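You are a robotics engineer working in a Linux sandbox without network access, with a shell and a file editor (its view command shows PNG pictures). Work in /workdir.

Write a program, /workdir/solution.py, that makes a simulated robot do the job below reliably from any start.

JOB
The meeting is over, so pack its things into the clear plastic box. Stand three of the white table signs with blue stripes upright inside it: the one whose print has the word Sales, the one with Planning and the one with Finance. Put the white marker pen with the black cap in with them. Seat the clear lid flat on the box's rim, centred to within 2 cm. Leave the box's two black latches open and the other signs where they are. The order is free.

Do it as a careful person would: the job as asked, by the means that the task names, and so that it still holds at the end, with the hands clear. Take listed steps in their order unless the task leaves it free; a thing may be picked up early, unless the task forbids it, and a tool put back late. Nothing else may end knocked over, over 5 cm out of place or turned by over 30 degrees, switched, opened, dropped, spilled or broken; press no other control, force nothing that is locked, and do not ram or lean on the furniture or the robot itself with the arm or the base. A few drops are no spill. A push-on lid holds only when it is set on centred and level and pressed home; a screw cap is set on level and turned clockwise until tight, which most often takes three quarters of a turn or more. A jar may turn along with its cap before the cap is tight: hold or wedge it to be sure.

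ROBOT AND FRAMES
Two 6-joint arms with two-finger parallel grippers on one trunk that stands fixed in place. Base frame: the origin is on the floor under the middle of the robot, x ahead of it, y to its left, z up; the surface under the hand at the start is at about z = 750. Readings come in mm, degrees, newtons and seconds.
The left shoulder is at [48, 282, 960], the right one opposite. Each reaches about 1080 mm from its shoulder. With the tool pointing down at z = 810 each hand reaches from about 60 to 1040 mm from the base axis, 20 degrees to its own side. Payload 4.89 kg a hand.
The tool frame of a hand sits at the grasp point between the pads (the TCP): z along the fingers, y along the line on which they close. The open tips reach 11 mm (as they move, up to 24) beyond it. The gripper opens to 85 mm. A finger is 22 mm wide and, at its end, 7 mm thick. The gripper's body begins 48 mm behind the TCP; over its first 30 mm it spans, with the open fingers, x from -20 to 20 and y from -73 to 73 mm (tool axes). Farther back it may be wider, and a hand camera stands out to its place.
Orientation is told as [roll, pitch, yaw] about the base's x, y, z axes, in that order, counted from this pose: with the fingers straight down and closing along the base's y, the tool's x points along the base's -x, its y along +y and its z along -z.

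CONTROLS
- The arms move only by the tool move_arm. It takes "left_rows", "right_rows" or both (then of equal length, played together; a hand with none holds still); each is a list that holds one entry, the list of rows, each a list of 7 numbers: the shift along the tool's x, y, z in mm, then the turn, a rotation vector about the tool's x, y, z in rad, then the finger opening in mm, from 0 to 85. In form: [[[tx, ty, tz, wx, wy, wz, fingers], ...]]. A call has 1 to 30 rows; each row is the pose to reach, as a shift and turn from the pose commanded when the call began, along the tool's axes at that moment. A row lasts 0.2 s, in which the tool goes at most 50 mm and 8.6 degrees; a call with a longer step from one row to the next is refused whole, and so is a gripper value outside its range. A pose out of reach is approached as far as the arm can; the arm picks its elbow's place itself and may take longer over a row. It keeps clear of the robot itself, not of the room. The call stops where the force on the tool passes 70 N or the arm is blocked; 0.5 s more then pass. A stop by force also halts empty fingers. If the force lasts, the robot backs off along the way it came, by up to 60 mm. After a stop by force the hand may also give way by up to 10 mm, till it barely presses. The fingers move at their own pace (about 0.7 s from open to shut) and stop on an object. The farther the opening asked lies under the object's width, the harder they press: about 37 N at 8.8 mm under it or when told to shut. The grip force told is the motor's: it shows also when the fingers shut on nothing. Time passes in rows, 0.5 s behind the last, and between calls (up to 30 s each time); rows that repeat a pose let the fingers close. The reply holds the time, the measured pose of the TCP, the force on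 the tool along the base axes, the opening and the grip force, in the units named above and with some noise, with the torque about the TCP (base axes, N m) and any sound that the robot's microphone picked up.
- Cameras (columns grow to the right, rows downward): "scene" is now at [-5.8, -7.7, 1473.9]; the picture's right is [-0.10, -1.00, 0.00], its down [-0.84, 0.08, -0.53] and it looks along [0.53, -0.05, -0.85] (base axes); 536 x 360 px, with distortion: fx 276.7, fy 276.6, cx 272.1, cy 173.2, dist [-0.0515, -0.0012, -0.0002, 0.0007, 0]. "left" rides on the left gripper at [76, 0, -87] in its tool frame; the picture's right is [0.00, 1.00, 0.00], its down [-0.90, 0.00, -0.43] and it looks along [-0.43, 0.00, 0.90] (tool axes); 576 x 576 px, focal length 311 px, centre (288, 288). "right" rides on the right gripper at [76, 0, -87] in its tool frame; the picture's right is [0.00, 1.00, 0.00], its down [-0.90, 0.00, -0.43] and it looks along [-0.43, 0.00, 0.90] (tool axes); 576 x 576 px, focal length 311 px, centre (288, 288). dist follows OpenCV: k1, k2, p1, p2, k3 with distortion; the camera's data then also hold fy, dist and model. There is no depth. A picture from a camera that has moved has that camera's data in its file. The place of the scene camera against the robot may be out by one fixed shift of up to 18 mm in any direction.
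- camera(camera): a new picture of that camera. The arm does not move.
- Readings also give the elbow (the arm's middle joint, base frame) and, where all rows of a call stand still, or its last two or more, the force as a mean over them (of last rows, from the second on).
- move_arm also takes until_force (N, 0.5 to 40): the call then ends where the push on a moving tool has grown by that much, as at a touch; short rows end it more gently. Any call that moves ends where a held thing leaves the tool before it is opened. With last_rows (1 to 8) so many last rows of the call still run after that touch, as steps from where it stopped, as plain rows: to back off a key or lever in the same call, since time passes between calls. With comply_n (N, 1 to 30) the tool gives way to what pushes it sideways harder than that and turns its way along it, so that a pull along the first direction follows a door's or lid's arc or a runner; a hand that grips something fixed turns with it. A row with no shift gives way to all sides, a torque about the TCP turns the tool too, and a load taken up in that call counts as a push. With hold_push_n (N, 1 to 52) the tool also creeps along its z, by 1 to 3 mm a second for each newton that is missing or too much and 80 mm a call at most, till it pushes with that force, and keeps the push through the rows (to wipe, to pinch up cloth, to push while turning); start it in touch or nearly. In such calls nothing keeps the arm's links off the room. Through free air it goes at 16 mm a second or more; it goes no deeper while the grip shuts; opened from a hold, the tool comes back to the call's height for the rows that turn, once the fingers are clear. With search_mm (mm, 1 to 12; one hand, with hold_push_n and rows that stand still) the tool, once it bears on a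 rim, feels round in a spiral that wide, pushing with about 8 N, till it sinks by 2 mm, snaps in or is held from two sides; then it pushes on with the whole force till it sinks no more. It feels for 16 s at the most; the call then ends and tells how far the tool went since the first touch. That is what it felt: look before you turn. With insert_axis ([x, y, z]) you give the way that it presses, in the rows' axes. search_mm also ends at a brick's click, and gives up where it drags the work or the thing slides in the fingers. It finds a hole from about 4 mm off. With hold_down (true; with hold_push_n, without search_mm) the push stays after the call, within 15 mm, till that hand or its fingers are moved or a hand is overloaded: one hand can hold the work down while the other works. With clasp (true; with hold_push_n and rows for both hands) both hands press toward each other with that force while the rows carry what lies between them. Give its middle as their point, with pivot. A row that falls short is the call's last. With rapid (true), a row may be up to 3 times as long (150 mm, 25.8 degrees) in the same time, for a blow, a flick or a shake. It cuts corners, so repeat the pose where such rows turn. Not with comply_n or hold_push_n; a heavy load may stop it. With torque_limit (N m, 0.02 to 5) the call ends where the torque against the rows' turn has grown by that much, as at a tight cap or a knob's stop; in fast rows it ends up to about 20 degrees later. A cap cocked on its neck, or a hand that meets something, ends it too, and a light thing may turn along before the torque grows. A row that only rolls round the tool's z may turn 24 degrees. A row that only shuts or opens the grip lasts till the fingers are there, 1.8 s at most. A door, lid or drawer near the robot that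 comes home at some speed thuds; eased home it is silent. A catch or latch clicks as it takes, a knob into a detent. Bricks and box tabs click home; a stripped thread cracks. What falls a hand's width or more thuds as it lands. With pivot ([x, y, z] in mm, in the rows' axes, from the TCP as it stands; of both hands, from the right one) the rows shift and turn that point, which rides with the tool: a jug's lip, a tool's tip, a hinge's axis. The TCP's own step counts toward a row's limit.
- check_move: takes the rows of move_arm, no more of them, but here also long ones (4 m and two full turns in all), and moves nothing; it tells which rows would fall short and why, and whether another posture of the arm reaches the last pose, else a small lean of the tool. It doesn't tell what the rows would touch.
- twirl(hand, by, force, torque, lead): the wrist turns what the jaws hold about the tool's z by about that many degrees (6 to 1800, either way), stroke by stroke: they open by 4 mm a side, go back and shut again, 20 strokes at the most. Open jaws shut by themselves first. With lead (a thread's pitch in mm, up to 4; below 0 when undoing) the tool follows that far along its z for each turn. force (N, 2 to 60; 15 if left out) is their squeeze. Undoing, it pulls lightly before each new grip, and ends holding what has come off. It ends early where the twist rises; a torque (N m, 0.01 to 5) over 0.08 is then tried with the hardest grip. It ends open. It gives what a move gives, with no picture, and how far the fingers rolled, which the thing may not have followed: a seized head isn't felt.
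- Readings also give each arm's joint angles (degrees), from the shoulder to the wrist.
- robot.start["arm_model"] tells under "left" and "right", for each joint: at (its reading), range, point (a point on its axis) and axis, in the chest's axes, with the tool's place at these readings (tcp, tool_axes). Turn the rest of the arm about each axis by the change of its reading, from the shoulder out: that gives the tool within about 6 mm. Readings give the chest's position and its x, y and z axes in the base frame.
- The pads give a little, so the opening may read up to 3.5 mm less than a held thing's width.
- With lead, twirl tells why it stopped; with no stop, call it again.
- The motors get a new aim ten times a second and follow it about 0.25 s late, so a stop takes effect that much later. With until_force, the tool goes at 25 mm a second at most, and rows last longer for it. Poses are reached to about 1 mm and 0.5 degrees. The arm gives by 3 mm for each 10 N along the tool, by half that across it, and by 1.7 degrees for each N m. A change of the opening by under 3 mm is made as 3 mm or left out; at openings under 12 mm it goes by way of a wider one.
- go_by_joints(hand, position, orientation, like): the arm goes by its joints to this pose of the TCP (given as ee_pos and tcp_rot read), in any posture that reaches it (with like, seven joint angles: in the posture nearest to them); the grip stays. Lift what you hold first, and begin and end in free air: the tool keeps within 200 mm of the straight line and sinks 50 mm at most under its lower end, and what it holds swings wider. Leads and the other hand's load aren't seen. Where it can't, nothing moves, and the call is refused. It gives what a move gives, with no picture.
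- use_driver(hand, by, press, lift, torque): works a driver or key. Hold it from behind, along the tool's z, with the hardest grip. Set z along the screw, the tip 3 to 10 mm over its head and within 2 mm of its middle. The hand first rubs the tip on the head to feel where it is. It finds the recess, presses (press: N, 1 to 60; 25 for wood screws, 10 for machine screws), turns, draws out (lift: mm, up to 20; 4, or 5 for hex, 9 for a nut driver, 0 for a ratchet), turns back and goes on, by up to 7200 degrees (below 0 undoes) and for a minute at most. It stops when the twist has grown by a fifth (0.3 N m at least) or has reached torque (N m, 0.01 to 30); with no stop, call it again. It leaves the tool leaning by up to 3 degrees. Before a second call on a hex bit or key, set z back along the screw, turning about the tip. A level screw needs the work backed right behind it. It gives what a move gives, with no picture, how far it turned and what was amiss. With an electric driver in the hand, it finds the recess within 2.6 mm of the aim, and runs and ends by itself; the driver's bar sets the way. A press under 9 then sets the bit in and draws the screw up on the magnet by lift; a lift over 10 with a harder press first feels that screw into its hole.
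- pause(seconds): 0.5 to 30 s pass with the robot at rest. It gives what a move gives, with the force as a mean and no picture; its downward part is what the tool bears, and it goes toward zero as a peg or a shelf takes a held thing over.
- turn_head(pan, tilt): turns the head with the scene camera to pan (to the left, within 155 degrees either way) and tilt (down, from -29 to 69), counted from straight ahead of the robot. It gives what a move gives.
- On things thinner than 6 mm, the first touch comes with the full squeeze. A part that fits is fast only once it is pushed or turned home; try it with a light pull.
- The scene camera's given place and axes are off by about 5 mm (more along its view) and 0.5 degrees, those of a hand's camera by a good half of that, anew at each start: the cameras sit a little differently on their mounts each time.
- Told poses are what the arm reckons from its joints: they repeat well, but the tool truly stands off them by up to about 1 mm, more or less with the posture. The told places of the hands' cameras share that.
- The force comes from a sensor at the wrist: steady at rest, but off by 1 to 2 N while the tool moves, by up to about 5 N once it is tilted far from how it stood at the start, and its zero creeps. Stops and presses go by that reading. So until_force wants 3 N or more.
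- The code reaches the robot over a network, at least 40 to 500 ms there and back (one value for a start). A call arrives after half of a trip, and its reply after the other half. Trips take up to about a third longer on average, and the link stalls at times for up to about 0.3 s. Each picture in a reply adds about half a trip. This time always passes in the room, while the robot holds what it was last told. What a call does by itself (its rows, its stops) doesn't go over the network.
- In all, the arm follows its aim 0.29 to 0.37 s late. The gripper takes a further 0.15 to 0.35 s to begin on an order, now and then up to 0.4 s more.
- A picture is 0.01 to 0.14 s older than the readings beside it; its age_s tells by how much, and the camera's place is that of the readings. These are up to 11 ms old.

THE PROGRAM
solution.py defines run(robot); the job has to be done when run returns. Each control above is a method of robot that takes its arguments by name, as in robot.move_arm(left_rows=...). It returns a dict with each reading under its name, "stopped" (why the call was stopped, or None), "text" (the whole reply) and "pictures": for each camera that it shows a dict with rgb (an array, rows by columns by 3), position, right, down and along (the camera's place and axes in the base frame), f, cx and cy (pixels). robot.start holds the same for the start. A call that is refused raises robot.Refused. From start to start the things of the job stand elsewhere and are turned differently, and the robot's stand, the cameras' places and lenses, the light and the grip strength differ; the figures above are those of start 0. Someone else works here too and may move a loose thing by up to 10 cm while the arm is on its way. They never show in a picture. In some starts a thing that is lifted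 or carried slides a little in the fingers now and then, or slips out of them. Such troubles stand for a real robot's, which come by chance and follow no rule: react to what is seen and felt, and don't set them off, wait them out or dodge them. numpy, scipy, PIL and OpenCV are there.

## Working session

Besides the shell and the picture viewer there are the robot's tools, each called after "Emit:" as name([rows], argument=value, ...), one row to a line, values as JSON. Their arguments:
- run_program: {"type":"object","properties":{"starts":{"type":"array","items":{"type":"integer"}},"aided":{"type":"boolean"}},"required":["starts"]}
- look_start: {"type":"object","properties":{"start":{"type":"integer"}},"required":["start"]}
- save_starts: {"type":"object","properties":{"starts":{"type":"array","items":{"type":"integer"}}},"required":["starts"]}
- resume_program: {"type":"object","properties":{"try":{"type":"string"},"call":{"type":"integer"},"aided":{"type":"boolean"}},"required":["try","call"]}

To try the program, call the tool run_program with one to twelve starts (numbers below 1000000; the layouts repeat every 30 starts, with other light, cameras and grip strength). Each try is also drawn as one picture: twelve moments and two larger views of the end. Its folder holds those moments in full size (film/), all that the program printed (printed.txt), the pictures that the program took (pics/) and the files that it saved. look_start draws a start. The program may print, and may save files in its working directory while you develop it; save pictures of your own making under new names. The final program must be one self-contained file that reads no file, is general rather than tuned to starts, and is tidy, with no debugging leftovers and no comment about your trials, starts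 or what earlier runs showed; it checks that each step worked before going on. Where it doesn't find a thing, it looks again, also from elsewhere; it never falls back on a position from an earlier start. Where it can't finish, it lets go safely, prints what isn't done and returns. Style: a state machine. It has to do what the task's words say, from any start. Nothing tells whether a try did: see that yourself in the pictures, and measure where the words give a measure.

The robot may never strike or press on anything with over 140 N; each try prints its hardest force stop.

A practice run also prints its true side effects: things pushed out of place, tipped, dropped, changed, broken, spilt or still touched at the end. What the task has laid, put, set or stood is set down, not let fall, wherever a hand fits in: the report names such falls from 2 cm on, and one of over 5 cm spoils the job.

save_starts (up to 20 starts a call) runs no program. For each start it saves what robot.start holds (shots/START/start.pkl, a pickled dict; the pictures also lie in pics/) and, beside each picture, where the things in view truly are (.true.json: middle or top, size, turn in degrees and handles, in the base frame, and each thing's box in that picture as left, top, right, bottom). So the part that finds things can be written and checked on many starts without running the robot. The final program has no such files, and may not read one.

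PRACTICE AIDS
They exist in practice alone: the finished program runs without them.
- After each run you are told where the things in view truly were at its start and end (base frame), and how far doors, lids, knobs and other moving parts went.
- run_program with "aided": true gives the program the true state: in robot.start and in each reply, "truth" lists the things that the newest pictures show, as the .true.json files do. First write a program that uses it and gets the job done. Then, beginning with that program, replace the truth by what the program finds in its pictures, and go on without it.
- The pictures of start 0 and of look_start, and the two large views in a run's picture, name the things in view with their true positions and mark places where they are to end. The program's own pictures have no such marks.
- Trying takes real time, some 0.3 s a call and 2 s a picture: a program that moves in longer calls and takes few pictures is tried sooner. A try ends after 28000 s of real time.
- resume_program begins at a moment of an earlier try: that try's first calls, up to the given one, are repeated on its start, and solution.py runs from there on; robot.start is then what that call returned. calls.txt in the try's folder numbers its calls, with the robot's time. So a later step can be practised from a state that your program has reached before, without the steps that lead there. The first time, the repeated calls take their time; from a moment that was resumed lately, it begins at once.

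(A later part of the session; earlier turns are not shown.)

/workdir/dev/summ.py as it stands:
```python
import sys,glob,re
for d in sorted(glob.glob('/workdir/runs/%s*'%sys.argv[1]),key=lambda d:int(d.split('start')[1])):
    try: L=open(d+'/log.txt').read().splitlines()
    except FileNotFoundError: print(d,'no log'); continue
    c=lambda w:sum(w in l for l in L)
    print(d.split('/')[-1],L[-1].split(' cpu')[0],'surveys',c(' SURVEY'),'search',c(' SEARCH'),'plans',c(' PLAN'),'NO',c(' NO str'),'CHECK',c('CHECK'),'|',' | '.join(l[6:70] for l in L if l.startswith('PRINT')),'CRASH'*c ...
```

Emit:
run_program(starts=[16,17,18,19,20,21,22,23], aided=true)

```text
start 16: the program ran to its end; ended at 678 s after 354 calls; force stops 0; side effects: storage box lid was dropped, not set down; picture: runs/021_start16/film.png
truly, at the start (base frame, mm): table sign middle [713.0, -364.0, 804.0], turned 86.0 degrees; storage box top [614.0, 192.0, 754.0], turned -96.0 degrees; table sign middle [429.0, -608.0, 804.0], turned 134.0 degrees; table sign middle [351.0, 100.0, 804.0], turned -94.0 degrees; marker pen middle [508.0, 480.0, 759.0], turned -90.0 degrees; clear box lid middle [410.0, -267.0, 758.0], turned 8.0 degrees; rim of the clear storage box top [614.0, 192.0, 881.0], turned -96.0 degrees; left latch of the clear box middle [637.0, 399.0, 860.0], turned to 158.0 degrees (shut 0.0, open 158.0); clear storage box middle [614.0, 192.0, 822.0], turned -96.0 degrees; right latch of the clear box middle [591.0, -15.0, 860.0], turned to 158.0 degrees (shut 0.0, open 158.0); black marker pen cap middle [561.0, 480.0, 760.0], turned -90.0 degrees; earbud case lid middle [796.0, -511.0, 937.0], turned to -0.0 degrees (shut 0.0, open 100.0)
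truly, at the end (base frame, mm): table sign middle [554.0, 235.0, 808.0], turned 84.0 degrees; storage box top [613.0, 192.0, 754.0], turned -96.0 degrees; table sign middle [680.0, 216.0, 808.0], turned -97.0 degrees; table sign middle [617.0, 228.0, 808.0], turned -96.0 degrees; marker pen middle [590.0, 78.0, 764.0], turned 84.0 degrees; clear box lid middle [615.0, 192.0, 889.0], turned 84.0 degrees; rim of the clear storage box top [613.0, 192.0, 881.0], turned -96.0 degrees; left latch of the clear box middle [636.0, 399.0, 860.0], turned to 158.0 degrees (shut 0.0, open 158.0); earbud case lid middle [796.0, -511.0, 937.0], turned to -0.0 degrees (shut 0.0, open 100.0)
truly, parts that move: left latch of the clear box turns from 0 (shut) to 158 (open) degrees: 158 at the start, 158 to 158 on the way, 158 at the end; right latch of the clear box turns from 0 (shut) to 158 (open) degrees: 158 at the start, 158 to 158 on the way, 158 at the end; earbud case lid turns from 0 (shut) to 100 (open) degrees: -0 at the start, -0 to -0 on the way, -0 at the end; canister flap turns from 0 (shut) to 130 (open) degrees: -0 at the start, -0 to -0 on the way, -0 at the end; drawer key turns from 0 (shut) to 90 (open) degrees: 90 at the start, 90 to 90 on the way, 90 at the end; right cable flap turns from 0 (shut) to 100 (open) degrees: -0 at the start, -0 to -0 on the way, -0 at the end; right pedestal top drawer slides from 0 (shut) to 360 (open) mm: 0 at the start, 0 to 0 on the way, 0 at the end
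Setback: the Sales slipped out of the fingers
Setback: the Planning slipped out of the fingers
Setback: the lid slipped out of the fingers
Setback: the lid slipped out of the fingers
All is packed and the lid is seated.

start 17: the program ran to its end; ended at 497 s after 204 calls; force stops 0; side effects: none; picture: runs/021_start17/film.png
truly, at the start (base frame, mm): table sign middle [761.0, -230.0, 804.0], turned -67.0 degrees; storage box top [569.0, 221.0, 754.0], turned -89.0 degrees; table sign middle [466.0, -586.0, 804.0], turned 112.0 degrees; table sign middle [362.0, 171.0, 804.0], turned 82.0 degrees; marker pen middle [508.0, 530.0, 759.0], turned -90.0 degrees; clear box lid middle [426.0, -252.0, 758.0], turned 8.0 degrees; rim of the clear storage box top [569.0, 221.0, 881.0], turned -89.0 degrees; left latch of the clear box middle [567.0, 429.0, 860.0], turned to 158.0 degrees (shut 0.0, open 158.0); right latch of the clear box middle [571.0, 13.0, 860.0], turned to 158.0 degrees (shut 0.0, open 158.0); clear storage box middle [569.0, 221.0, 822.0], turned -89.0 degrees; earbud case lid middle [795.0, -462.0, 937.0], turned to -0.0 degrees (shut 0.0, open 100.0); power bank middle [846.0, -391.0, 917.0], turned -133.0 degrees; earbud case middle [795.0, -462.0, 916.0], turned -70.0 degrees; canister flap middle [906.0, -441.0, 1032.0], turned to -0.0 degrees (shut 0.0, open 130.0); yellow canister lid middle [905.0, -442.0, 1020.0], turned -123.0 degrees; wipes canister middle [905.0, -442.0, 963.0], turned -123.0 degrees
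truly, at the end (base frame, mm): table sign middle [571.0, 251.0, 808.0], turned 90.0 degrees; storage box top [568.0, 221.0, 754.0], turned -89.0 degrees; table sign middle [633.0, 256.0, 808.0], turned 91.0 degrees; table sign middle [504.0, 256.0, 808.0], turned 91.0 degrees; marker pen middle [559.0, 106.0, 764.0], turned -89.0 degrees; clear box lid middle [570.0, 221.0, 889.0], turned 91.0 degrees; rim of the clear storage box top [568.0, 221.0, 881.0], turned -89.0 degrees; left latch of the clear box middle [566.0, 429.0, 860.0], turned to 158.0 degrees (shut 0.0, open 158.0)
truly, parts that move: left latch of the clear box turns from 0 (shut) to 158 (open) degrees: 158 at the start, 158 to 158 on the way, 158 at the end; right latch of the clear box turns from 0 (shut) to 158 (open) degrees: 158 at the start, 158 to 158 on the way, 158 at the end; earbud case lid turns from 0 (shut) to 100 (open) degrees: -0 at the start, -0 to -0 on the way, -0 at the end; canister flap turns from 0 (shut) to 130 (open) degrees: -0 at the start, -0 to -0 on the way, -0 at the end; right cable flap turns from 0 (shut) to 100 (open) degrees: -0 at the start, -0 to -0 on the way, -0 at the end; drawer key turns from 0 (shut) to 90 (open) degrees: 90 at the start, 90 to 90 on the way, 90 at the end; right pedestal top drawer slides from 0 (shut) to 360 (open) mm: 0 at the start, 0 to 0 on the way, 0 at the end
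All is packed and the lid is seated.

start 18: the program ran to its end; ended at 925 s after 414 calls; force stops 0; side effects: storage box lid on the floor; storage box lid was dropped, not set down; picture: runs/021_start18/film.png
truly, at the start (base frame, mm): table sign middle [833.0, -122.0, 804.0], turned 104.0 degrees; storage box top [619.0, 121.0, 754.0], turned -89.0 degrees; table sign middle [355.0, -654.0, 804.0], turned 88.0 degrees; table sign middle [364.0, 234.0, 804.0], turned 95.0 degrees; marker pen middle [558.0, 430.0, 759.0], turned -90.0 degrees; clear box lid middle [508.0, -287.0, 758.0], turned 8.0 degrees; rim of the clear storage box top [619.0, 121.0, 881.0], turned -89.0 degrees; right latch of the clear box middle [621.0, -87.0, 860.0], turned to 158.0 degrees (shut 0.0, open 158.0); earbud case lid middle [845.0, -562.0, 937.0], turned to -0.0 degrees (shut 0.0, open 100.0); clear storage box middle [619.0, 121.0, 822.0], turned -89.0 degrees; power bank middle [896.0, -491.0, 917.0], turned -133.0 degrees; earbud case middle [845.0, -562.0, 916.0], turned -70.0 degrees; left latch of the clear box middle [617.0, 329.0, 860.0], turned to 158.0 degrees (shut 0.0, open 158.0); canister flap middle [956.0, -541.0, 1032.0], turned to -0.0 degrees (shut 0.0, open 130.0); yellow canister lid middle [955.0, -542.0, 1020.0], turned -123.0 degrees
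truly, at the end (base frame, mm): table sign middle [620.0, 159.0, 808.0], turned 91.0 degrees; storage box top [619.0, 121.0, 754.0], turned -89.0 degrees; table sign middle [684.0, 157.0, 808.0], turned 90.0 degrees; table sign middle [554.0, 153.0, 808.0], turned 90.0 degrees; marker pen middle [629.0, 4.0, 763.0], turned 91.0 degrees; clear box lid middle [-123.0, -400.0, 34.0], turned 118.0 degrees; rim of the clear storage box top [619.0, 121.0, 881.0], turned -89.0 degrees; left latch of the clear box middle [617.0, 329.0, 860.0], turned to 158.0 degrees (shut 0.0, open 158.0)
truly, parts that move: right latch of the clear box turns from 0 (shut) to 158 (open) degrees: 158 at the start, 158 to 158 on the way, 158 at the end; earbud case lid turns from 0 (shut) to 100 (open) degrees: -0 at the start, -0 to -0 on the way, -0 at the end; left latch of the clear box turns from 0 (shut) to 158 (open) degrees: 158 at the start, 158 to 158 on the way, 158 at the end; canister flap turns from 0 (shut) to 130 (open) degrees: -0 at the start, -0 to -0 on the way, -0 at the end; right cable flap turns from 0 (shut) to 100 (open) degrees: -0 at the start, -0 to -0 on the way, -0 at the end; drawer key turns from 0 (shut) to 90 (open) degrees: 90 at the start, 90 to 90 on the way, 90 at the end; right pedestal top drawer slides from 0 (shut) to 360 (open) mm: 0 at the start, 0 to 0 on the way, 0 at the end
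Setback: the pen slipped out of the fingers
Setback: the lid slipped out of the fingers
Not done: the lid is not seated on the box.

start 19: the program ran to its end; ended at 413 s after 204 calls; force stops 0; side effects: none; picture: runs/021_start19/film.png
truly, at the start (base frame, mm): table sign middle [711.0, -330.0, 804.0], turned -67.0 degrees; storage box top [477.0, 105.0, 754.0], turned 87.0 degrees; table sign middle [568.0, -666.0, 804.0], turned -91.0 degrees; table sign middle [250.0, 33.0, 804.0], turned -101.0 degrees; marker pen middle [458.0, 430.0, 759.0], turned -90.0 degrees; clear box lid middle [430.0, -310.0, 758.0], turned 8.0 degrees; rim of the clear storage box top [477.0, 105.0, 881.0], turned 87.0 degrees; right latch of the clear box middle [486.0, 313.0, 860.0], turned to 158.0 degrees (shut 0.0, open 158.0); clear storage box middle [477.0, 105.0, 822.0], turned 87.0 degrees; left latch of the clear box middle [468.0, -103.0, 860.0], turned to 158.0 degrees (shut 0.0, open 158.0); earbud case lid middle [745.0, -562.0, 937.0], turned to -0.0 degrees (shut 0.0, open 100.0); power bank middle [796.0, -491.0, 917.0], turned -133.0 degrees; earbud case middle [745.0, -562.0, 916.0], turned -70.0 degrees; canister flap middle [856.0, -541.0, 1032.0], turned to -0.0 degrees (shut 0.0, open 130.0); yellow canister lid middle [855.0, -542.0, 1020.0], turned -123.0 degrees; wipes canister middle [855.0, -542.0, 963.0], turned -123.0 degrees
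truly, at the end (base frame, mm): table sign middle [476.0, 144.0, 808.0], turned -92.0 degrees; storage box top [476.0, 109.0, 754.0], turned 88.0 degrees; table sign middle [539.0, 142.0, 808.0], turned -92.0 degrees; table sign middle [411.0, 148.0, 808.0], turned -92.0 degrees; marker pen middle [482.0, 3.0, 764.0], turned -92.0 degrees; clear box lid middle [474.0, 109.0, 889.0], turned 88.0 degrees; rim of the clear storage box top [476.0, 109.0, 881.0], turned 88.0 degrees; right latch of the clear box middle [484.0, 317.0, 860.0], turned to 158.0 degrees (shut 0.0, open 158.0); earbud case lid middle [745.0, -562.0, 937.0], turned to -0.0 degrees (shut 0.0, open 100.0); table sign middle [600.0, 600.0, 804.0], turned -76.0 degrees; earbud case middle [745.0, -562.0, 916.0], turned -70.0 degrees
truly, parts that move: right latch of the clear box turns from 0 (shut) to 158 (open) degrees: 158 at the start, 158 to 158 on the way, 158 at the end; left latch of the clear box turns from 0 (shut) to 158 (open) degrees: 158 at the start, 158 to 158 on the way, 158 at the end; earbud case lid turns from 0 (shut) to 100 (open) degrees: -0 at the start, -0 to -0 on the way, -0 at the end; canister flap turns from 0 (shut) to 130 (open) degrees: -0 at the start, -0 to -0 on the way, -0 at the end; right cable flap turns from 0 (shut) to 100 (open) degrees: -0 at the start, -0 to -0 on the way, -0 at the end
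All is packed and the lid is seated.

start 20: the program ran to its end; ended at 400 s after 197 calls; force stops 0; side effects: none; picture: runs/021_start20/film.png
truly, at the start (base frame, mm): table sign middle [759.0, -375.0, 804.0], turned 91.0 degrees; storage box top [553.0, 90.0, 754.0], turned 2.0 degrees; table sign middle [461.0, -598.0, 804.0], turned -150.0 degrees; table sign middle [300.0, 130.0, 804.0], turned 92.0 degrees; marker pen middle [508.0, 430.0, 759.0], turned -90.0 degrees; clear box lid middle [468.0, -295.0, 758.0], turned 8.0 degrees; rim of the clear storage box top [553.0, 90.0, 881.0], turned 2.0 degrees; clear storage box middle [553.0, 90.0, 822.0], turned 2.0 degrees; left latch of the clear box middle [345.0, 81.0, 860.0], turned to 158.0 degrees (shut 0.0, open 158.0); right latch of the clear box middle [761.0, 99.0, 860.0], turned to 158.0 degrees (shut 0.0, open 158.0); black marker pen cap middle [561.0, 430.0, 760.0], turned -90.0 degrees
truly, at the end (base frame, mm): table sign middle [591.0, 95.0, 808.0], turned 3.0 degrees; storage box top [552.0, 92.0, 754.0], turned 2.0 degrees; table sign middle [589.0, 31.0, 808.0], turned -178.0 degrees; table sign middle [589.0, 159.0, 808.0], turned 2.0 degrees; marker pen middle [442.0, 79.0, 764.0], turned -177.0 degrees; clear box lid middle [553.0, 91.0, 889.0], turned 2.0 degrees; rim of the clear storage box top [552.0, 92.0, 881.0], turned 2.0 degrees; table sign middle [650.0, 600.0, 804.0], turned -76.0 degrees
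truly, parts that move: left latch of the clear box turns from 0 (shut) to 158 (open) degrees: 158 at the start, 158 to 158 on the way, 158 at the end; right latch of the clear box turns from 0 (shut) to 158 (open) degrees: 158 at the start, 158 to 158 on the way, 158 at the end; earbud case lid turns from 0 (shut) to 100 (open) degrees: -0 at the start, -0 to -0 on the way, -0 at the end; canister flap turns from 0 (shut) to 130 (open) degrees: -0 at the start, -0 to -0 on the way, -0 at the end; right cable flap turns from 0 (shut) to 100 (open) degrees: -0 at the start, -0 to -0 on the way, -0 at the end; drawer key turns from 0 (shut) to 90 (open) degrees: 90 at the start, 90 to 90 on the way, 90 at the end; right pedestal top drawer slides from 0 (shut) to 360 (open) mm: 0 at the start, 0 to 0 on the way, 0 at the end
The hand could not be parked: the right arm did not reach its pose
All is packed and the lid is seated.

start 21: the program ran to its end; ended at 363 s after 191 calls; force stops 0; side effects: none; picture: runs/021_start21/film.png
truly, at the start (base frame, mm): table sign middle [806.0, -266.0, 804.0], turned 89.0 degrees; storage box top [549.0, 214.0, 754.0], turned -91.0 degrees; table sign middle [581.0, -584.0, 804.0], turned -124.0 degrees; table sign middle [334.0, 64.0, 804.0], turned 77.0 degrees; marker pen middle [508.0, 480.0, 759.0], turned -90.0 degrees; clear box lid middle [453.0, -279.0, 758.0], turned 8.0 degrees; rim of the clear storage box top [549.0, 214.0, 881.0], turned -91.0 degrees; clear storage box middle [549.0, 214.0, 822.0], turned -91.0 degrees; right latch of the clear box middle [545.0, 6.0, 860.0], turned to 158.0 degrees (shut 0.0, open 158.0); left latch of the clear box middle [553.0, 422.0, 860.0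], turned to 158.0 degrees (shut 0.0, open 158.0)
truly, at the end (base frame, mm): table sign middle [806.0, -266.0, 804.0], turned 89.0 degrees; storage box top [549.0, 214.0, 754.0], turned -91.0 degrees; table sign middle [553.0, 248.0, 808.0], turned -91.0 degrees; table sign middle [487.0, 250.0, 808.0], turned 89.0 degrees; marker pen middle [558.0, 101.0, 763.0], turned 90.0 degrees; clear box lid middle [453.0, -279.0, 758.0], turned 8.0 degrees; rim of the clear storage box top [549.0, 214.0, 881.0], turned -91.0 degrees; left latch of the clear box middle [553.0, 422.0, 860.0], turned to 158.0 degrees (shut 0.0, open 158.0); table sign middle [650.0, 650.0, 804.0], turned -76.0 degrees
truly, parts that move: right latch of the clear box turns from 0 (shut) to 158 (open) degrees: 158 at the start, 158 to 158 on the way, 158 at the end; left latch of the clear box turns from 0 (shut) to 158 (open) degrees: 158 at the start, 158 to 158 on the way, 158 at the end; earbud case lid turns from 0 (shut) to 100 (open) degrees: -0 at the start, -0 to -0 on the way, -0 at the end; canister flap turns from 0 (shut) to 130 (open) degrees: -0 at the start, -0 to -0 on the way, -0 at the end; right cable flap turns from 0 (shut) to 100 (open) degrees: -0 at the start, -0 to -0 on the way, -0 at the end; right pedestal top drawer slides from 0 (shut) to 360 (open) mm: 0 at the start, 0 to 0 on the way, 0 at the end
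Setback: the pen slipped out of the fingers
Setback: the pen slipped out of the fingers
Not done: the Sales sign is not standing in the box; the lid is not seated on the box.

start 22: the program ran to its end; ended at 875 s after 396 calls; force stops 0; side effects: none; picture: runs/021_start22/film.png
truly, at the start (base frame, mm): table sign middle [741.0, -247.0, 804.0], turned -101.0 degrees; storage box top [652.0, 120.0, 754.0], turned -99.0 degrees; table sign middle [474.0, -672.0, 804.0], turned -1.0 degrees; table sign middle [429.0, 181.0, 804.0], turned 91.0 degrees; marker pen middle [508.0, 480.0, 759.0], turned -90.0 degrees; clear box lid middle [461.0, -405.0, 758.0], turned 8.0 degrees; rim of the clear storage box top [652.0, 120.0, 881.0], turned -99.0 degrees; right latch of the clear box middle [620.0, -86.0, 860.0], turned to 158.0 degrees (shut 0.0, open 158.0); clear storage box middle [652.0, 120.0, 822.0], turned -99.0 degrees
truly, at the end (base frame, mm): table sign middle [691.0, 144.0, 808.0], turned -99.0 degrees; storage box top [621.0, 116.0, 754.0], turned -99.0 degrees; table sign middle [627.0, 152.0, 808.0], turned 81.0 degrees; table sign middle [565.0, 160.0, 808.0], turned 81.0 degrees; marker pen middle [592.0, -11.0, 764.0], turned 82.0 degrees; clear box lid middle [623.0, 116.0, 889.0], turned 81.0 degrees; rim of the clear storage box top [621.0, 116.0, 881.0], turned -99.0 degrees; earbud case lid middle [795.0, -512.0, 937.0], turned to -0.0 degrees (shut 0.0, open 100.0); table sign middle [650.0, 650.0, 804.0], turned -76.0 degrees
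truly, parts that move: right latch of the clear box turns from 0 (shut) to 158 (open) degrees: 158 at the start, 158 to 158 on the way, 158 at the end; left latch of the clear box turns from 0 (shut) to 158 (open) degrees: 158 at the start, 158 to 158 on the way, 158 at the end; earbud case lid turns from 0 (shut) to 100 (open) degrees: -0 at the start, -0 to -0 on the way, -0 at the end; canister flap turns from 0 (shut) to 130 (open) degrees: -0 at the start, -0 to -0 on the way, -0 at the end; right cable flap turns from 0 (shut) to 100 (open) degrees: -0 at the start, -0 to -0 on the way, -0 at the end; right pedestal top drawer slides from 0 (shut) to 360 (open) mm: 0 at the start, 0 to 0 on the way, 0 at the end; drawer key turns from 0 (shut) to 90 (open) degrees: 90 at the start, 90 to 90 on the way, 90 at the end; power bank button slides from 0 (shut) to 1 (open) mm: -0 at the start, -0 to -0 on the way, -0 at the end
Setback: the pen slipped out of the fingers
Setback: the Sales slipped out of the fingers
Setback: the Sales slipped out of the fingers
Setback: the lid slipped out of the fingers
All is packed and the lid is seated.

start 23: the program ran to its end; ended at 439 s after 207 calls; force stops 0; side effects: none; picture: runs/021_start23/film.png
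truly, at the start (base frame, mm): table sign middle [775.0, -291.0, 804.0], turned 87.0 degrees; storage box top [694.0, 263.0, 754.0], turned 87.0 degrees; table sign middle [554.0, -504.0, 804.0], turned -154.0 degrees; table sign middle [371.0, 99.0, 804.0], turned -79.0 degrees; marker pen middle [558.0, 530.0, 759.0], turned -90.0 degrees; clear box lid middle [508.0, -210.0, 758.0], turned 8.0 degrees; rim of the clear storage box top [694.0, 263.0, 881.0], turned 87.0 degrees; clear storage box middle [694.0, 263.0, 822.0], turned 87.0 degrees; left latch of the clear box middle [681.0, 55.0, 860.0], turned to 158.0 degrees (shut 0.0, open 158.0); right latch of the clear box middle [707.0, 471.0, 860.0], turned to 158.0 degrees (shut 0.0, open 158.0)
truly, at the end (base frame, mm): table sign middle [691.0, 299.0, 808.0], turned -94.0 degrees; storage box top [691.0, 263.0, 754.0], turned 86.0 degrees; table sign middle [628.0, 289.0, 808.0], turned -94.0 degrees; table sign middle [759.0, 293.0, 808.0], turned -94.0 degrees; marker pen middle [694.0, 152.0, 764.0], turned -93.0 degrees; clear box lid middle [693.0, 263.0, 889.0], turned 86.0 degrees; rim of the clear storage box top [691.0, 263.0, 881.0], turned 86.0 degrees; right latch of the clear box middle [705.0, 471.0, 860.0], turned to 158.0 degrees (shut 0.0, open 158.0)
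truly, parts that move: left latch of the clear box turns from 0 (shut) to 158 (open) degrees: 158 at the start, 158 to 158 on the way, 158 at the end; right latch of the clear box turns from 0 (shut) to 158 (open) degrees: 158 at the start, 158 to 158 on the way, 158 at the end; earbud case lid turns from 0 (shut) to 100 (open) degrees: -0 at the start, -0 to -0 on the way, -0 at the end; canister flap turns from 0 (shut) to 130 (open) degrees: -0 at the start, -0 to -0 on the way, -0 at the end; right cable flap turns from 0 (shut) to 100 (open) degrees: -0 at the start, -0 to -0 on the way, -0 at the end; right pedestal top drawer slides from 0 (shut) to 360 (open) mm: 0 at the start, 0 to 0 on the way, 0 at the end; drawer key turns from 0 (shut) to 90 (open) degrees: 90 at the start, 90 to 90 on the way, 90 at the end
All is packed and the lid is seated.
```

```bash
cd /workdir && python dev/summ.py 021; python dev/odd.py '021_start*'
```

```text
021_start16 #352-354 t678 surveys 1 search 4 plans 9 NO 1 CHECK 0 | Setback: the Sales slipped out of the fingers | Setback: the Planning slipped out of the fingers | Setback: the lid slipped out of the fingers | Setback: the lid slipped out of the fingers | All is packed and the lid is seated. 
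021_start17 #202-204 t497 surveys 1 search 0 plans 5 NO 1 CHECK 0 | All is packed and the lid is seated. 
021_start18 #412-414 t925 surveys 5 search 4 plans 6 NO 8 CHECK 0 | Setback: the pen slipped out of the fingers | Setback: the lid slipped out of the fingers | Not done: the lid is not seated on the box. 
021_start19 #202-204 t413 surveys 1 search 0 plans 5 NO 2 CHECK 0 | All is packed and the lid is seated. 
021_start20 #195-197 t400 surveys 1 search 0 plans 5 NO 1 CHECK 0 | The hand could not be parked: the right arm did not reach its po | All is packed and the lid is seated. 
021_start21 #189-191 t363 surveys 1 search 2 plans 8 NO 0 CHECK 0 | Setback: the pen slipped out of the fingers | Setback: the pen slipped out of the fingers | Not done: the Sales sign is not standing in the box; the lid is  
021_start22 #394-396 t875 surveys 1 search 5 plans 11 NO 6 CHECK 0 | Setback: the pen slipped out of the fingers | Setback: the Sales slipped out of the fingers | Setback: the Sales slipped out of the fingers | Setback: the lid slipped out of the fingers | All is packed and the lid is seated. 
021_start23 #205-207 t438 surveys 1 search 0 plans 5 NO 1 CHECK 0 | All is packed and the lid is seated. 
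== 021_start16
sight #50  ok str 0.70 share 1.00 moved 7.1 leg 0.73 [0.72 0.95 0.68] (430 -609 750 h134 l0.9)
sight #78 pen ok str 0.78 share 1.00 moved 8.4  (601 77 754 h-8 l0.0)
#90 move_arm [714.0, -365.4, 938.2] w 0.0 F [0.2, -0.2, -0.7] stopped in row 7 (right hand): the held thing left the tool; the comma
PRINT Setback: the Sales slipped out of the fingers
#92-101 t190 SEARCH Sales (719 -365 750 h85 l0.0) sure=0 lost=0 done=0 err [0.3, 0.5, -0.5] yaw+0.4 truetilt 0
#114 move_arm [430.7, -608.4, 1026.9] w 0.0 F [0.7, 0.1, -0.2] stopped in row 12 (right hand): the held thing left the tool; the comm {'heard': 'thud'}
PRINT Setback: the Planning slipped out of the fingers
#116-125 t235 SEARCH Planning (427 -606 750 h134 l0.0) sure=0 lost=0 done=0 err [0.3, -0.4, -0.5] yaw+0.2 truetilt 0
#233 move_arm [419.3, -10.6, 990.2] w 0.0 F [0.8, -0.7, -0.3] stopped in row 7 (right hand): the held thing left the tool; the comma {'heard': 'thud'}
PRINT Setback: the lid slipped out of the fingers
#235-244 t478 SEARCH lid (543 -222 750 h13 l0.0) sure=0 lost=0 done=0 err [0.1, 0.1, 0.0] yaw-0.1 truetilt 0
#282 move_arm [478.0, -16.1, 995.7] w 0.0 F [1.2, -1.7, 0.6] stopped in row 20 (right hand): the held thing left the tool; the comm
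PRINT Setback: the lid slipped out of the fingers
#284-293 t564 SEARCH lid (516 -223 750 h10 l0.0) sure=0 lost=0 done=0 err [0.3, -0.3, 0.0] yaw-0.2 truetilt 0
sight #333 box NO str 0.34 share 0.69 moved 0.0
== 021_start17
sight #107 Sales ok str 0.70 share 1.00 moved 7.4 leg 0.69 [0.9  0.69 0.65] (573 250 754 h91 l0.0)
sight #184 box NO str 0.35 share 0.69 moved 0.0
== 021_start18
#2-34 t48 SURVEY box(618 121 91 ) lid(508 -288 8 ) pen(567 429 -2 ) screen(888 -29 90 ) ?(833 -123 104 ) ?(363 234 95 ) ?(699 600 104 ) ?(355 -655 88 ) ?(700 846 111 )
sight #39  ok str 0.70 share 1.00 moved 80.8 leg 0.66 [0.58 0.59 0.61] (669 919 750 h114 l0.0)
#68 move_arm [566.6, 429.2, 946.6] w 0.0 F [0.2, 0.9, 0.6] stopped in row 12 (left hand): the held thing left the tool; the comma {'heard': 'thud'}
PRINT Setback: the pen slipped out of the fingers
#70-79 t141 SEARCH pen (554 429 750 h-0 l0.0) sure=0 lost=0 done=0 err [0.6, 0.2, -0.5] yaw-0.3 truetilt 90
sight #106 pen ok str 0.55 share 1.00 moved 7.9  (619 4 754 h-179 l0.0)
#212 move_arm [510.4, -237.6, 990.6] w 0.0 F [-0.4, -0.1, 0.2] stopped in row 20 (right hand): the held thing left the tool; the comm {'heard': 'thud'}
PRINT Setback: the lid slipped out of the fingers
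#214-223 t452 SEARCH lid (371 -260 965 h99 l0.1) sure=0 lost=1 done=0 err [493.5, 139.9, 938.9] yaw-18.8 truetilt 173
#223-232 t482 SEARCH lid (371 -260 965 h99 l0.1) sure=0 lost=1 done=0 err [494.5, 139.9, 938.9] yaw-18.8 truetilt 173
#232-245 t528 SEARCH lid (371 -260 965 h99 l0.1) sure=0 lost=1 done=0 err [494.5, 139.9, 938.9] yaw-18.8 truetilt 173
#245-276 t597 SURVEY box(619 120 91 ) lid(631 109 745 h90 l1.1) pen(620 2 754 h-178 ) screen(888 -29 90 ) Sales(620 159 754 h91 ) Finance(553 153 754 h90 ) other sign(700 599 104 ) Planning(
sight #282 lid NO str 0.17 share 0.94 moved 0.0
sight #285 lid NO str 0.25 share 0.95 moved 0.0
#279-285 t637 INSPECT lid (631 109 745 h90 l1.1) sure=0 lost=1 done=0 err [753.8, 509.4, 719.0] yaw-28.0 truetilt 173
#285-319 t685 SURVEY box(619 121 91 ) lid(881 132 935 h-89 l32.3) pen(620 2 754 h-178 ) screen(888 -29 90 ) Sales(620 159 754 h91 ) Finance(553 153 754 h90 ) other sign(700 599 104 ) Plannin
sight #322 lid NO str 0.00 share 0.98 moved 0.0
sight #328 lid NO str 0.02 share 0.94 moved 0.0
#319-328 t734 INSPECT lid (881 132 935 h-89 l32.3) sure=0 lost=1 done=0 err [999.4, 531.6, 908.0] yaw-27.1 truetilt 173
#328-361 t785 SURVEY box(619 121 91 ) lid(607 132 747 h91 l0.5) pen(620 2 754 h-178 ) screen(888 -29 90 ) Sales(620 159 754 h91 ) Finance(553 153 754 h90 ) other sign(700 599 104 ) Planning(
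sight #366 lid NO str 0.18 share 0.96 moved 0.0
sight #369 lid NO str 0.23 share 0.98 moved 0.0
#361-369 t825 INSPECT lid (607 132 747 h91 l0.5) sure=0 lost=1 done=0 err [729.7, 531.9, 720.7] yaw-27.4 truetilt 173
#369-401 t868 SURVEY box(619 121 91 ) lid(863 148 913 h-88 l26.2) pen(620 2 754 h-178 ) screen(888 -29 90 ) Sales(620 159 754 h91 ) Finance(553 153 754 h90 ) other sign(700 599 104 ) Plannin
sight #404 lid NO str -0.03 share 0.98 moved 0.0
sight #409 lid NO str 0.03 share 0.96 moved 0.0
#401-409 t914 INSPECT lid (863 148 913 h-88 l26.2) sure=0 lost=1 done=0 err [982.3, 548.0, 886.1] yaw-26.1 truetilt 173
PRINT Not done: the lid is not seated on the box.
== 021_start19
sight #39  ok str 0.60 share 1.00 moved 11.3 leg 0.70 [0.63 0.6  0.63] (605 601 744 h103 l0.3)
#42-47 t89 INSPECT Sales (705 -330 756 h113 l0.5) sure=1 lost=0 done=0 err [-5.8, -0.4, 5.3] yaw+0.0 truetilt 0
sight #69 box NO str 0.39 share 0.41 moved 0.0
#79-85 t164 INSPECT Sales (705 -330 756 h113 l0.5) sure=1 lost=0 done=0 err [-5.8, -0.7, 5.3] yaw+0.1 truetilt 0
sight #185 box NO str 0.35 share 0.68 moved 0.0
sight #202 lid ok str 0.58 share 0.94 moved 7.6  (472 110 881 h88 l0.0)
== 021_start20
sight #39  ok str 0.59 share 1.00 moved 10.1 leg 0.70 [0.68 0.65 0.67] (650 599 750 h104 l0.0)
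sight #143 box NO str 0.38 share 0.58 moved 0.0
SHORT [ 400. -560. 1150.    0.    0.   -0.] [ 4.02e+02 -5.58e+02  1.16e+03 -1.00e+00  0.00e+00  0.00e+00] [-42.8, -20.2, 0.0, 104.0, 84.3, 90.6, -43.3] time_s: 400.1 left_ee_pos: [398.2, 560
PRINT The hand could not be parked: the right arm did not reach its pose
== 021_start21
#66 move_arm [476.7, 485.5, 846.9] w 0.0 F [0.1, -0.7, -0.7] stopped in row 5 (left hand): the held thing left the tool; the comman
PRINT Setback: the pen slipped out of the fingers
#68-77 t137 SEARCH pen (515 471 750 h-3 l0.0) sure=0 lost=0 done=0 err [-1.1, -1.5, -0.5] yaw-2.3 truetilt 90
#90 move_arm [473.6, 476.3, 949.0] w 0.0 F [-0.5, -0.4, -0.5] stopped in row 11 (left hand): the held thing left the tool; the comma {'heard': 'thud, thud, thud'}
PRINT Setback: the pen slipped out of the fingers
#92-101 t177 SEARCH pen (422 462 750 h-9 l0.0) sure=0 lost=0 done=0 err [0.7, -0.1, -0.5] yaw+0.8 truetilt 90
#130-130 t230 PLAN Sales None
#186-186 t356 PLAN Sales None
#189-189 t358 PLAN Sales None
PRINT Not done: the Sales sign is not standing in the box; the lid is not seated on the box.
== 021_start22
#65 move_arm [517.8, 481.2, 947.6] w 0.0 F [0.4, -0.4, -0.6] stopped in row 12 (left hand): the held thing left the tool; the comma {'heard': 'thud'}
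PRINT Setback: the pen slipped out of the fingers
#67-76 t152 SEARCH pen (513 474 750 h0 l0.0) sure=0 lost=0 done=0 err [0.1, 1.5, -0.5] yaw+0.5 truetilt 90
sight #92 box NO str 0.42 share 0.41 moved 0.0
sight #102 pen ok str 0.74 share 1.00 moved 7.5  (634 6 754 h-8 l0.0)
#114 move_arm [740.3, -243.7, 1015.7] w 0.0 F [-0.3, 0.8, 0.1] stopped in row 11 (right hand): the held thing left the tool; the comm
PRINT Setback: the Sales slipped out of the fingers
#116-128 t270 SEARCH Sales (696 -237 777 h-101 l94.0) sure=0 lost=0 done=0 err [-1.3, 0.2, 1.2] yaw-0.1 truetilt 94
#134-137 t286 INSPECT Sales (696 -236 777 h-101 l94.0) sure=1 lost=0 done=0 err [-1.5, 1.3, 1.2] yaw-0.2 truetilt 94
#188-193 t425 INSPECT Sales (695 -237 777 h-101 l94.0) sure=1 lost=0 done=0 err [-2.3, 1.0, 1.2] yaw-0.3 truetilt 94
#193-193 t425 PLAN Sales ('right', [691.0, -236.0, 812.0, 4.0, 1.0, -101.0], 'foot', 'DESK', '(637 -639 750 h180 l0.0)', 2) ->APPROACH
sight #211 Sales NO str -0.05 share 1.00 moved 0.0 leg 0.69 [0.2  0.16 0.15]
sight #214 Sales NO str -0.13 share 1.00 moved 0.0 leg 0.68 [0.34 0.24 0.2 ]
#208-214 t485 INSPECT Sales (637 -639 750 h180 l0.0) sure=0 lost=1 done=0 err [-3.7, -88.4, 31.5] yaw-1.0 truetilt 94
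#214-224 t504 SEARCH Sales (641 -604 772 h-180 l91.6) sure=0 lost=0 done=0 err [-0.3, 0.7, -1.1] yaw-0.7 truetilt 94
#224-227 t511 INSPECT Sales (640 -604 772 h-179 l91.6) sure=1 lost=0 done=0 err [-2.0, 0.8, -1.1] yaw-0.3 truetilt 94
#227-227 t511 PLAN Sales ('right', [639.0, -601.0, 808.0, 2.0, 1.0, -179.0], 'foot', 'DESK', '(637 -639 750 h180 l0.0)', 2) ->APPROACH
#252 move_arm [640.0, -638.6, 956.4] w 0.0 F [-0.1, -0.7, -0.1] stopped in row 8 (right hand): the held thing left the tool; the comma
PRINT Setback: the Sales slipped out of the fingers
#254-263 t597 SEARCH Sales (640 -638 750 h1 l0.0) sure=0 lost=0 done=0 err [0.0, 0.8, -0.5] yaw+0.3 truetilt 0
sight #311 box NO str 0.37 share 0.69 moved 0.0
PRINT Setback: the lid slipped out of the fingers
#315-326 t742 SEARCH lid (653 120 882 h81 l0.1) sure=0 lost=0 done=0 err [-0.6, 0.9, 0.5] yaw+0.1 truetilt 0
#329-332 t766 INSPECT lid (654 121 882 h81 l0.1) sure=1 lost=0 done=0 err [0.4, 2.3, 0.5] yaw+0.2 truetilt 0
#344-347 t788 INSPECT lid (654 121 882 h81 l0.1) sure=1 lost=0 done=0 err [0.4, 2.2, 0.5] yaw+0.2 truetilt 0
sight #360 box ok str 0.45 share 0.68 moved 31.0  (623 119 750 h81 l0.0)
sight #363 box NO str 0.37 share 0.69 moved 0.0
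sight #382 pen NO str -0.40 share 1.00 moved 0.0
sight #385 pen ok str 0.32 share 1.00 moved 17.6  (601 -14 754 h-9 l0.0)
== 021_start23
sight #187 box NO str 0.30 share 0.69 moved 0.0
```

```bash
cd /workdir && grep -n -A40 'PLAN lid' runs/021_start16/log.txt | cut -c1-230 | head -70; cat runs/021_start16/printed.txt | tail -5
```

```text
101:#222-222 t440 cpu0.1 PLAN lid ('right', [390.0, -128.0, 776.0, -12.0, -0.0, 8.0], '', 'box', '(613 193 881 h84 l0.0)', 2) ->APPROACH
102-    sight #225 lid ok str 0.50 share 0.48 moved 0.5  
103-      #228 move_arm [390.7, -128.5, 777.2] w 41.5 F [0.4, -0.3, 1.2] stopped in row 11 (right hand): the force on the tool changed by as mu 
104-#222-229 t455 cpu0.6 APPROACH  ->TAKE
105-#229-231 t460 cpu0.0 TAKE  ->CARRY
106-      #233 move_arm [419.3, -10.6, 990.2] w 0.0 F [0.8, -0.7, -0.3] stopped in row 7 (right hand): the held thing left the tool; the comma {'heard': 'thud'}
107-#231-233 t462 CARRY lid -> setback
108-PRINT Setback: the lid slipped out of the fingers
109-#233-235 t466 cpu0.0 RECOVER  
110-#235-244 t478 cpu3.9 SEARCH lid (543 -222 750 h13 l0.0) sure=0 lost=0 done=0 err [0.1, 0.1, 0.0] yaw-0.1 truetilt 0 
111-    sight #249 box ok str 0.65 share 1.00 moved 0.6  
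112-#244-249 t488 cpu0.8 INSPECT box (614 193 750 h84 l0.0) sure=1 lost=0 done=0 err [-0.4, 1.1, -2.0] yaw-0.3 truetilt 0 
113-    sight #254 lid ok str 0.73 share 0.93 moved 0.4  
114-#249-254 t496 cpu1.0 INSPECT lid (543 -222 750 h13 l0.0) sure=1 lost=0 done=0 err [0.0, 0.2, 0.0] yaw-0.2 truetilt 0 
115-    sight #257 pen ok str 0.71 share 1.00 moved 2.2  
116-#254-257 t500 cpu0.7 INSPECT pen (601 77 754 h-7 l0.0) sure=1 lost=0 done=1 err [1.5, -0.0, 0.5] yaw-0.5 truetilt 90 
117-    sight #260 Sales ok str 0.52 share 1.00 moved 1.0 leg 0.44 [0.93 0.72 0.64] 
118-#257-260 t503 cpu1.2 INSPECT Sales (555 233 754 h84 l0.0) sure=1 lost=0 done=1 err [-0.4, -2.1, -0.5] yaw-0.1 truetilt 0 
119-    sight #263 Planning ok str 0.61 share 1.00 moved 0.6 leg 0.57 [0.73 0.96 0.68] 
120-#260-263 t507 cpu1.1 INSPECT Planning (681 216 754 h83 l0.0) sure=1 lost=0 done=1 err [0.5, -0.4, -0.5] yaw-0.5 truetilt 0 
121-    sight #266 Finance ok str 0.60 share 1.00 moved 1.1 leg 0.57 [0.68 0.64 0.95] 
122-#263-266 t510 cpu1.0 INSPECT Finance (619 227 754 h84 l0.0) sure=1 lost=0 done=1 err [-0.2, -1.4, -0.5] yaw-0.3 truetilt 0 
123-    sight #269 lid ok str 0.73 share 0.93 moved 0.4  
124-#266-269 t515 cpu0.9 INSPECT lid (543 -222 750 h13 l0.0) sure=1 lost=0 done=0 err [-0.1, 0.2, 0.0] yaw-0.1 truetilt 0 
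125:#269-269 t515 cpu0.3 PLAN lid ('right', [574.0, -359.0, 776.0, -12.0, -0.0, -167.0], '', 'box', '(614 193 881 h84 l0.0)', 4) ->APPROACH
126-    sight #273 lid ok str 0.51 share 0.49 moved 0.3  
127-      #276 move_arm [574.5, -358.8, 776.9] w 42.3 F [0.3, -0.4, 1.8] stopped in row 11 (right hand): the force on the tool changed by as mu 
128-#269-277 t534 cpu0.5 APPROACH  ->TAKE
129-#277-279 t540 cpu0.0 TAKE  ->CARRY
130-      #282 move_arm [478.0, -16.1, 995.7] w 0.0 F [1.2, -1.7, 0.6] stopped in row 20 (right hand): the held thing left the tool; the comm 
131-#279-282 t549 CARRY lid -> setback
132-PRINT Setback: the lid slipped out of the fingers
133-#282-284 t553 cpu0.0 RECOVER  
134-#284-293 t564 cpu3.7 SEARCH lid (516 -223 750 h10 l0.0) sure=0 lost=0 done=0 err [0.3, -0.3, 0.0] yaw-0.2 truetilt 0 
135-    sight #298 box ok str 0.66 share 1.00 moved 0.4  
136-#293-298 t576 cpu0.8 INSPECT box (614 193 750 h84 l0.0) sure=1 lost=0 done=0 err [-0.3, 0.9, -2.0] yaw-0.3 truetilt 0 
137-    sight #303 lid ok str 0.72 share 0.94 moved 0.8  
138-#298-303 t584 cpu1.0 INSPECT lid (516 -223 750 h10 l0.0) sure=1 lost=0 done=0 err [0.2, 0.4, 0.0] yaw-0.1 truetilt 0 
139-    sight #306 pen ok str 0.68 share 1.00 moved 1.2  
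140-#303-306 t588 cpu0.8 INSPECT pen (602 77 754 h-6 l0.0) sure=1 lost=0 done=1 err [1.6, 0.4, 0.5] yaw+0.1 truetilt 90 
141-    sight #309 Sales ok str 0.54 share 1.00 moved 0.6 leg 0.43 [0.92 0.72 0.64] 
142-#306-309 t592 cpu1.1 INSPECT Sales (555 233 754 h84 l0.0) sure=1 lost=0 done=1 err [-0.4, -1.5, -0.5] yaw-0.2 truetilt 0 
143-    sight #312 Planning ok str 0.56 share 1.00 moved 0.3 leg 0.57 [0.73 0.95 0.69] 
144-#309-312 t595 cpu1.0 INSPECT Planning (682 216 754 h84 l0.0) sure=1 lost=0 done=1 err [0.6, -0.3, -0.5] yaw-0.4 truetilt 0 
145-    sight #315 Finance ok str 0.59 share 1.00 moved 1.4 leg 0.57 [0.67 0.64 0.95] 
146-#312-315 t598 cpu1.1 INSPECT Finance (619 228 754 h84 l0.0) sure=1 lost=0 done=1 err [-0.4, -0.3, -0.5] yaw-0.5 truetilt 0 
147-    sight #318 lid ok str 0.72 share 0.94 moved 0.5  
148-#315-318 t603 cpu1.0 INSPECT lid (516 -223 750 h10 l0.0) sure=1 lost=0 done=0 err [0.0, 0.2, 0.0] yaw-0.2 truetilt 0 
149:#318-318 t603 cpu0.3 PLAN lid ('right', [540.0, -361.0, 776.0, -12.0, -0.0, -170.0], '', 'box', '(614 193 881 h84 l0.0)', 2) ->APPROACH
150-    sight #322 lid ok str 0.51 share 0.48 moved 0.7  
151-      #325 move_arm [540.1, -361.3, 776.7] w 42.0 F [-0.4, -0.5, 0.2] stopped in row 11 (right hand): the force on the tool changed by as mu 
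152-#318-326 t622 cpu0.4 APPROACH  ->TAKE
153-#326-328 t628 cpu0.0 TAKE  ->CARRY
154-    sight #333 box NO str 0.34 share 0.69 moved 0.0  
155-#328-333 t642 cpu0.7 CARRY  ->SET_DOWN
156-      #342 move_arm [472.5, 207.8, 912.1] w 28.4 F [0.3, 0.2, 1.1] stopped in row 4 (right hand): the force on the tool changed by as muc 
157-    hooked at [-1.3, -0.4, 5.2, 0.6, -0.2, -0.1]
158-#333-344 t662 cpu0.0 SET_DOWN  
159-    sight #349 box ok str 0.50 share 1.00 moved 2.5  
160-#344-349 t671 cpu0.7 INSPECT box (612 194 750 h84 l0.0) sure=1 lost=0 done=0 err [-1.2, 1.6, -2.0] yaw-0.4 truetilt 0 
161-    sight #352 lid ok str 0.70 share 1.00 moved 1.1  
162-#349-352 t674 cpu0.7 INSPECT lid (614 193 881 h84 l0.0) sure=1 lost=0 done=1 err [-0.5, 0.9, 0.0] yaw-0.3 truetilt 0 
163-PRINT All is packed and the lid is seated.
164-#352-354 t678 cpu0.0 FINISH  ->DONE
Setback: the Sales slipped out of the fingers
Setback: the Planning slipped out of the fingers
Setback: the lid slipped out of the fingers
Setback: the lid slipped out of the fingers
All is packed and the lid is seated.
```

View /workdir/runs/021_start18/film.png

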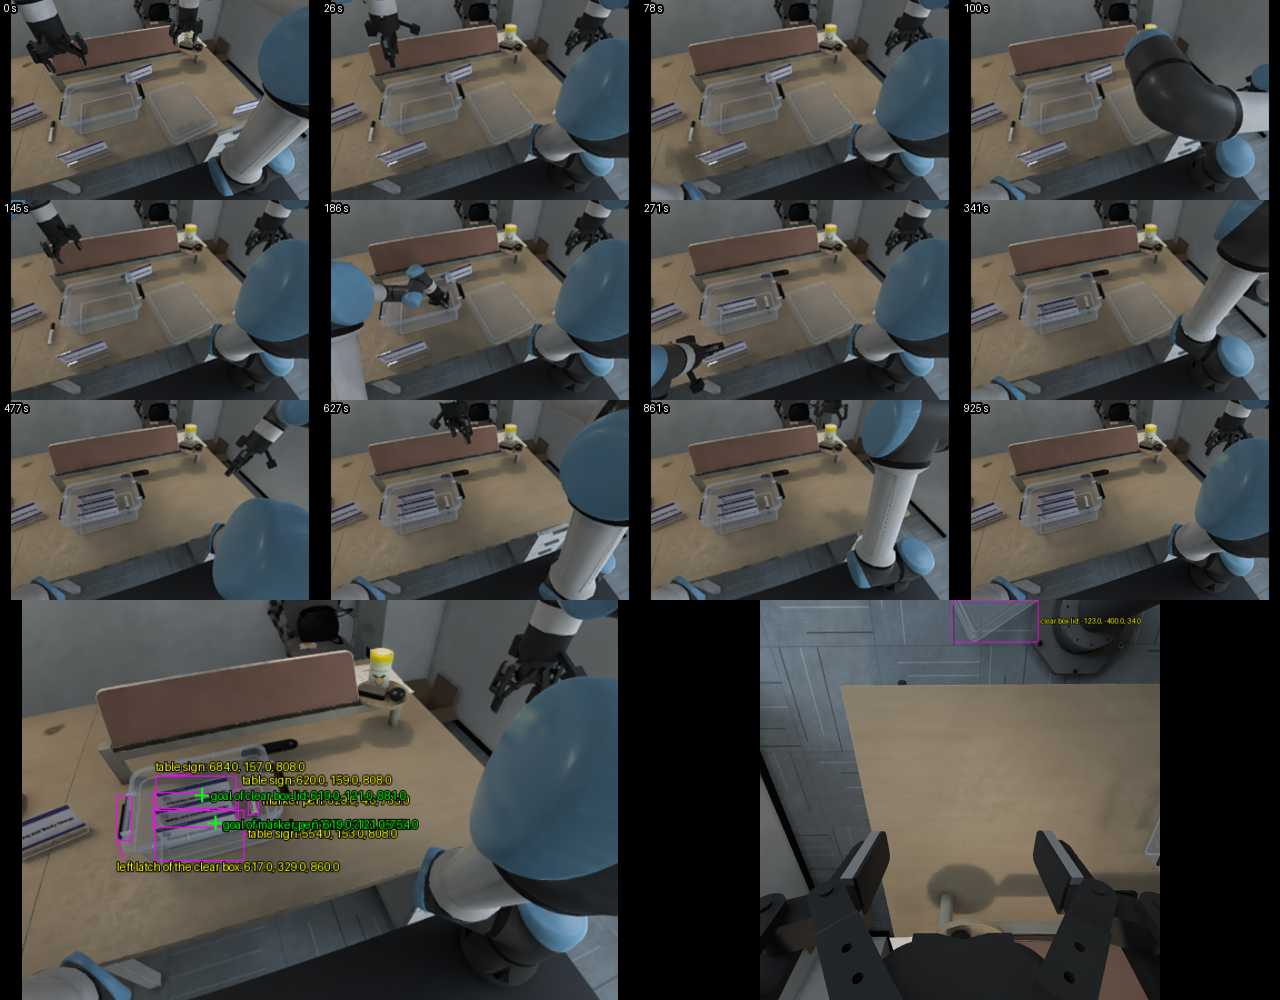

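```bash
cd /workdir && ls runs/021_start16; for d in runs/01[6-9]* runs/02*; do [ -f $d/log.txt ] && grep -B2 -A1 'slipped' $d/log.txt | grep -E 'left the tool|DROP|slipped' | sed -e 's/stopped in row/row/; s/the held thing left the tool; the comma*//; s/PRINT Setback: //' | tr '\n' ' ' | sed "s|^|$d |" | tr -s ' ' | sed 's/ #/\n    #/g'; echo; done | grep -v '^$' | cut -c1-200
```

```text
calls.txt
film
film.png
lens.pkl
log.txt
pics
printed.txt
sights.pkl
solution.py
runs/019_start2
    #129 move_arm [538.3, -593.1, 949.7] w 0.0 F [0.3, -1.0, 0.9] row 7 (right hand): the Planning slipped out of the fingers 
runs/019_start3
    #118 move_arm [308.5, 420.5, 1022.8] w 0.0 F [-0.8, -0.5, -1.7] row 12 (left hand): {'heard': 'thud'} the Finance slipped out of the fingers 
runs/019_start8
    #147 move_arm [630.3, -481.2, 1040.5] w 0.0 F [1.1, 0.5, -0.9] row 6 (right hand): {'heard': 'thud'} the Planning slipped out of the fingers 
runs/020_start10
    #179 move_arm [380.4, -62.4, 889.7] w 0.0 F [0.0, -0.5, 0.4] row 9 (right hand): the lid slipped out of the fingers
    #220 move_arm [425.6, 219.1, 996.8] w 0.0 F [-0.4, 0.5, 0.0] row 20 (right hand): the lid slipped out of the fingers 
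runs/020_start11 DROP Sales [605.0, -4.0, 1035.0] the Sales slipped out of the fingers DROP Finance [377.0, 270.0, 1026.0] the Finance slipped out of the fingers 
runs/020_start12 DROP Sales [685.0, 95.0, 1037.0] the Sales slipped out of the fingers DROP Sales [680.0, 156.0, 962.0] the Sales slipped out of the fingers 
runs/020_start13 DROP pen [543.0, 230.0, 955.0] the pen slipped out of the fingers 
runs/020_start14 DROP Sales [569.0, 157.0, 893.0] the Sales slipped out of the fingers DROP Sales [569.0, 156.0, 894.0] the Sales slipped out of the fingers 
runs/020_start15 DROP Finance [565.0, 218.0, 1011.0] the Finance slipped out of the fingers 
runs/020_start3 DROP Sales [668.0, -106.0, 1036.0] the Sales slipped out of the fingers
    #151 move_arm [441.5, -569.9, 1022.8] w 0.0 F [0.3, 0.8, -0.8] row 12 (right hand): {'heard': 'thud'} the Planning slipped out of the fingers 
runs/020_start9 DROP Planning [503.0, -556.0, 1024.0] the Planning slipped out of the fingers
    #200 move_arm [397.4, -175.5, 860.2] w 0.0 F [0.6, -0.1, -0.2] row 6 (right hand): the lid slipped out of the fingers 
runs/021_start16
    #90 move_arm [714.0, -365.4, 938.2] w 0.0 F [0.2, -0.2, -0.7] row 7 (right hand): the Sales slipped out of the fingers
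    #114 move_arm [430.7, -608.4, 1026.9] w 0.0 F [0.7, 0.1, -0.2] row 12 (right hand): {'heard': 'thud'} the Planning slipped out of the fingers
    #233 move_arm [419.3, -10.6, 990.2] w 0.0 F [0.8, -0.7, -0.3] row 7 (right hand): {'heard': 'thud'} the lid slipped out of the fingers
    #282 move_arm [478.0, -16.1, 995.7] w 0.0 F [1.2, -1.7, 0.6] row 20 (right hand): the lid slipped out of the fingers 
runs/021_start18
    #68 move_arm [566.6, 429.2, 946.6] w 0.0 F [0.2, 0.9, 0.6] row 12 (left hand): {'heard': 'thud'} the pen slipped out of the fingers
    #212 move_arm [510.4, -237.6, 990.6] w 0.0 F [-0.4, -0.1, 0.2] row 20 (right hand): {'heard': 'thud'} the lid slipped out of the fingers 
runs/021_start21
    #66 move_arm [476.7, 485.5, 846.9] w 0.0 F [0.1, -0.7, -0.7] row 5 (left hand): n the pen slipped out of the fingers
    #90 move_arm [473.6, 476.3, 949.0] w 0.0 F [-0.5, -0.4, -0.5] row 11 (left hand): {'heard': 'thud, thud, thud'} the pen slipped out of the fingers 
runs/021_start22
    #65 move_arm [517.8, 481.2, 947.6] w 0.0 F [0.4, -0.4, -0.6] row 12 (left hand): {'heard': 'thud'} the pen slipped out of the fingers
    #114 move_arm [740.3, -243.7, 1015.7] w 0.0 F [-0.3, 0.8, 0.1] row 11 (right hand): the Sales slipped out of the fingers
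    #252 move_arm [640.0, -638.6, 956.4] w 0.0 F [-0.1, -0.7, -0.1] row 8 (right hand): the Sales slipped out of the fingers the lid slipped out of the fingers 
```

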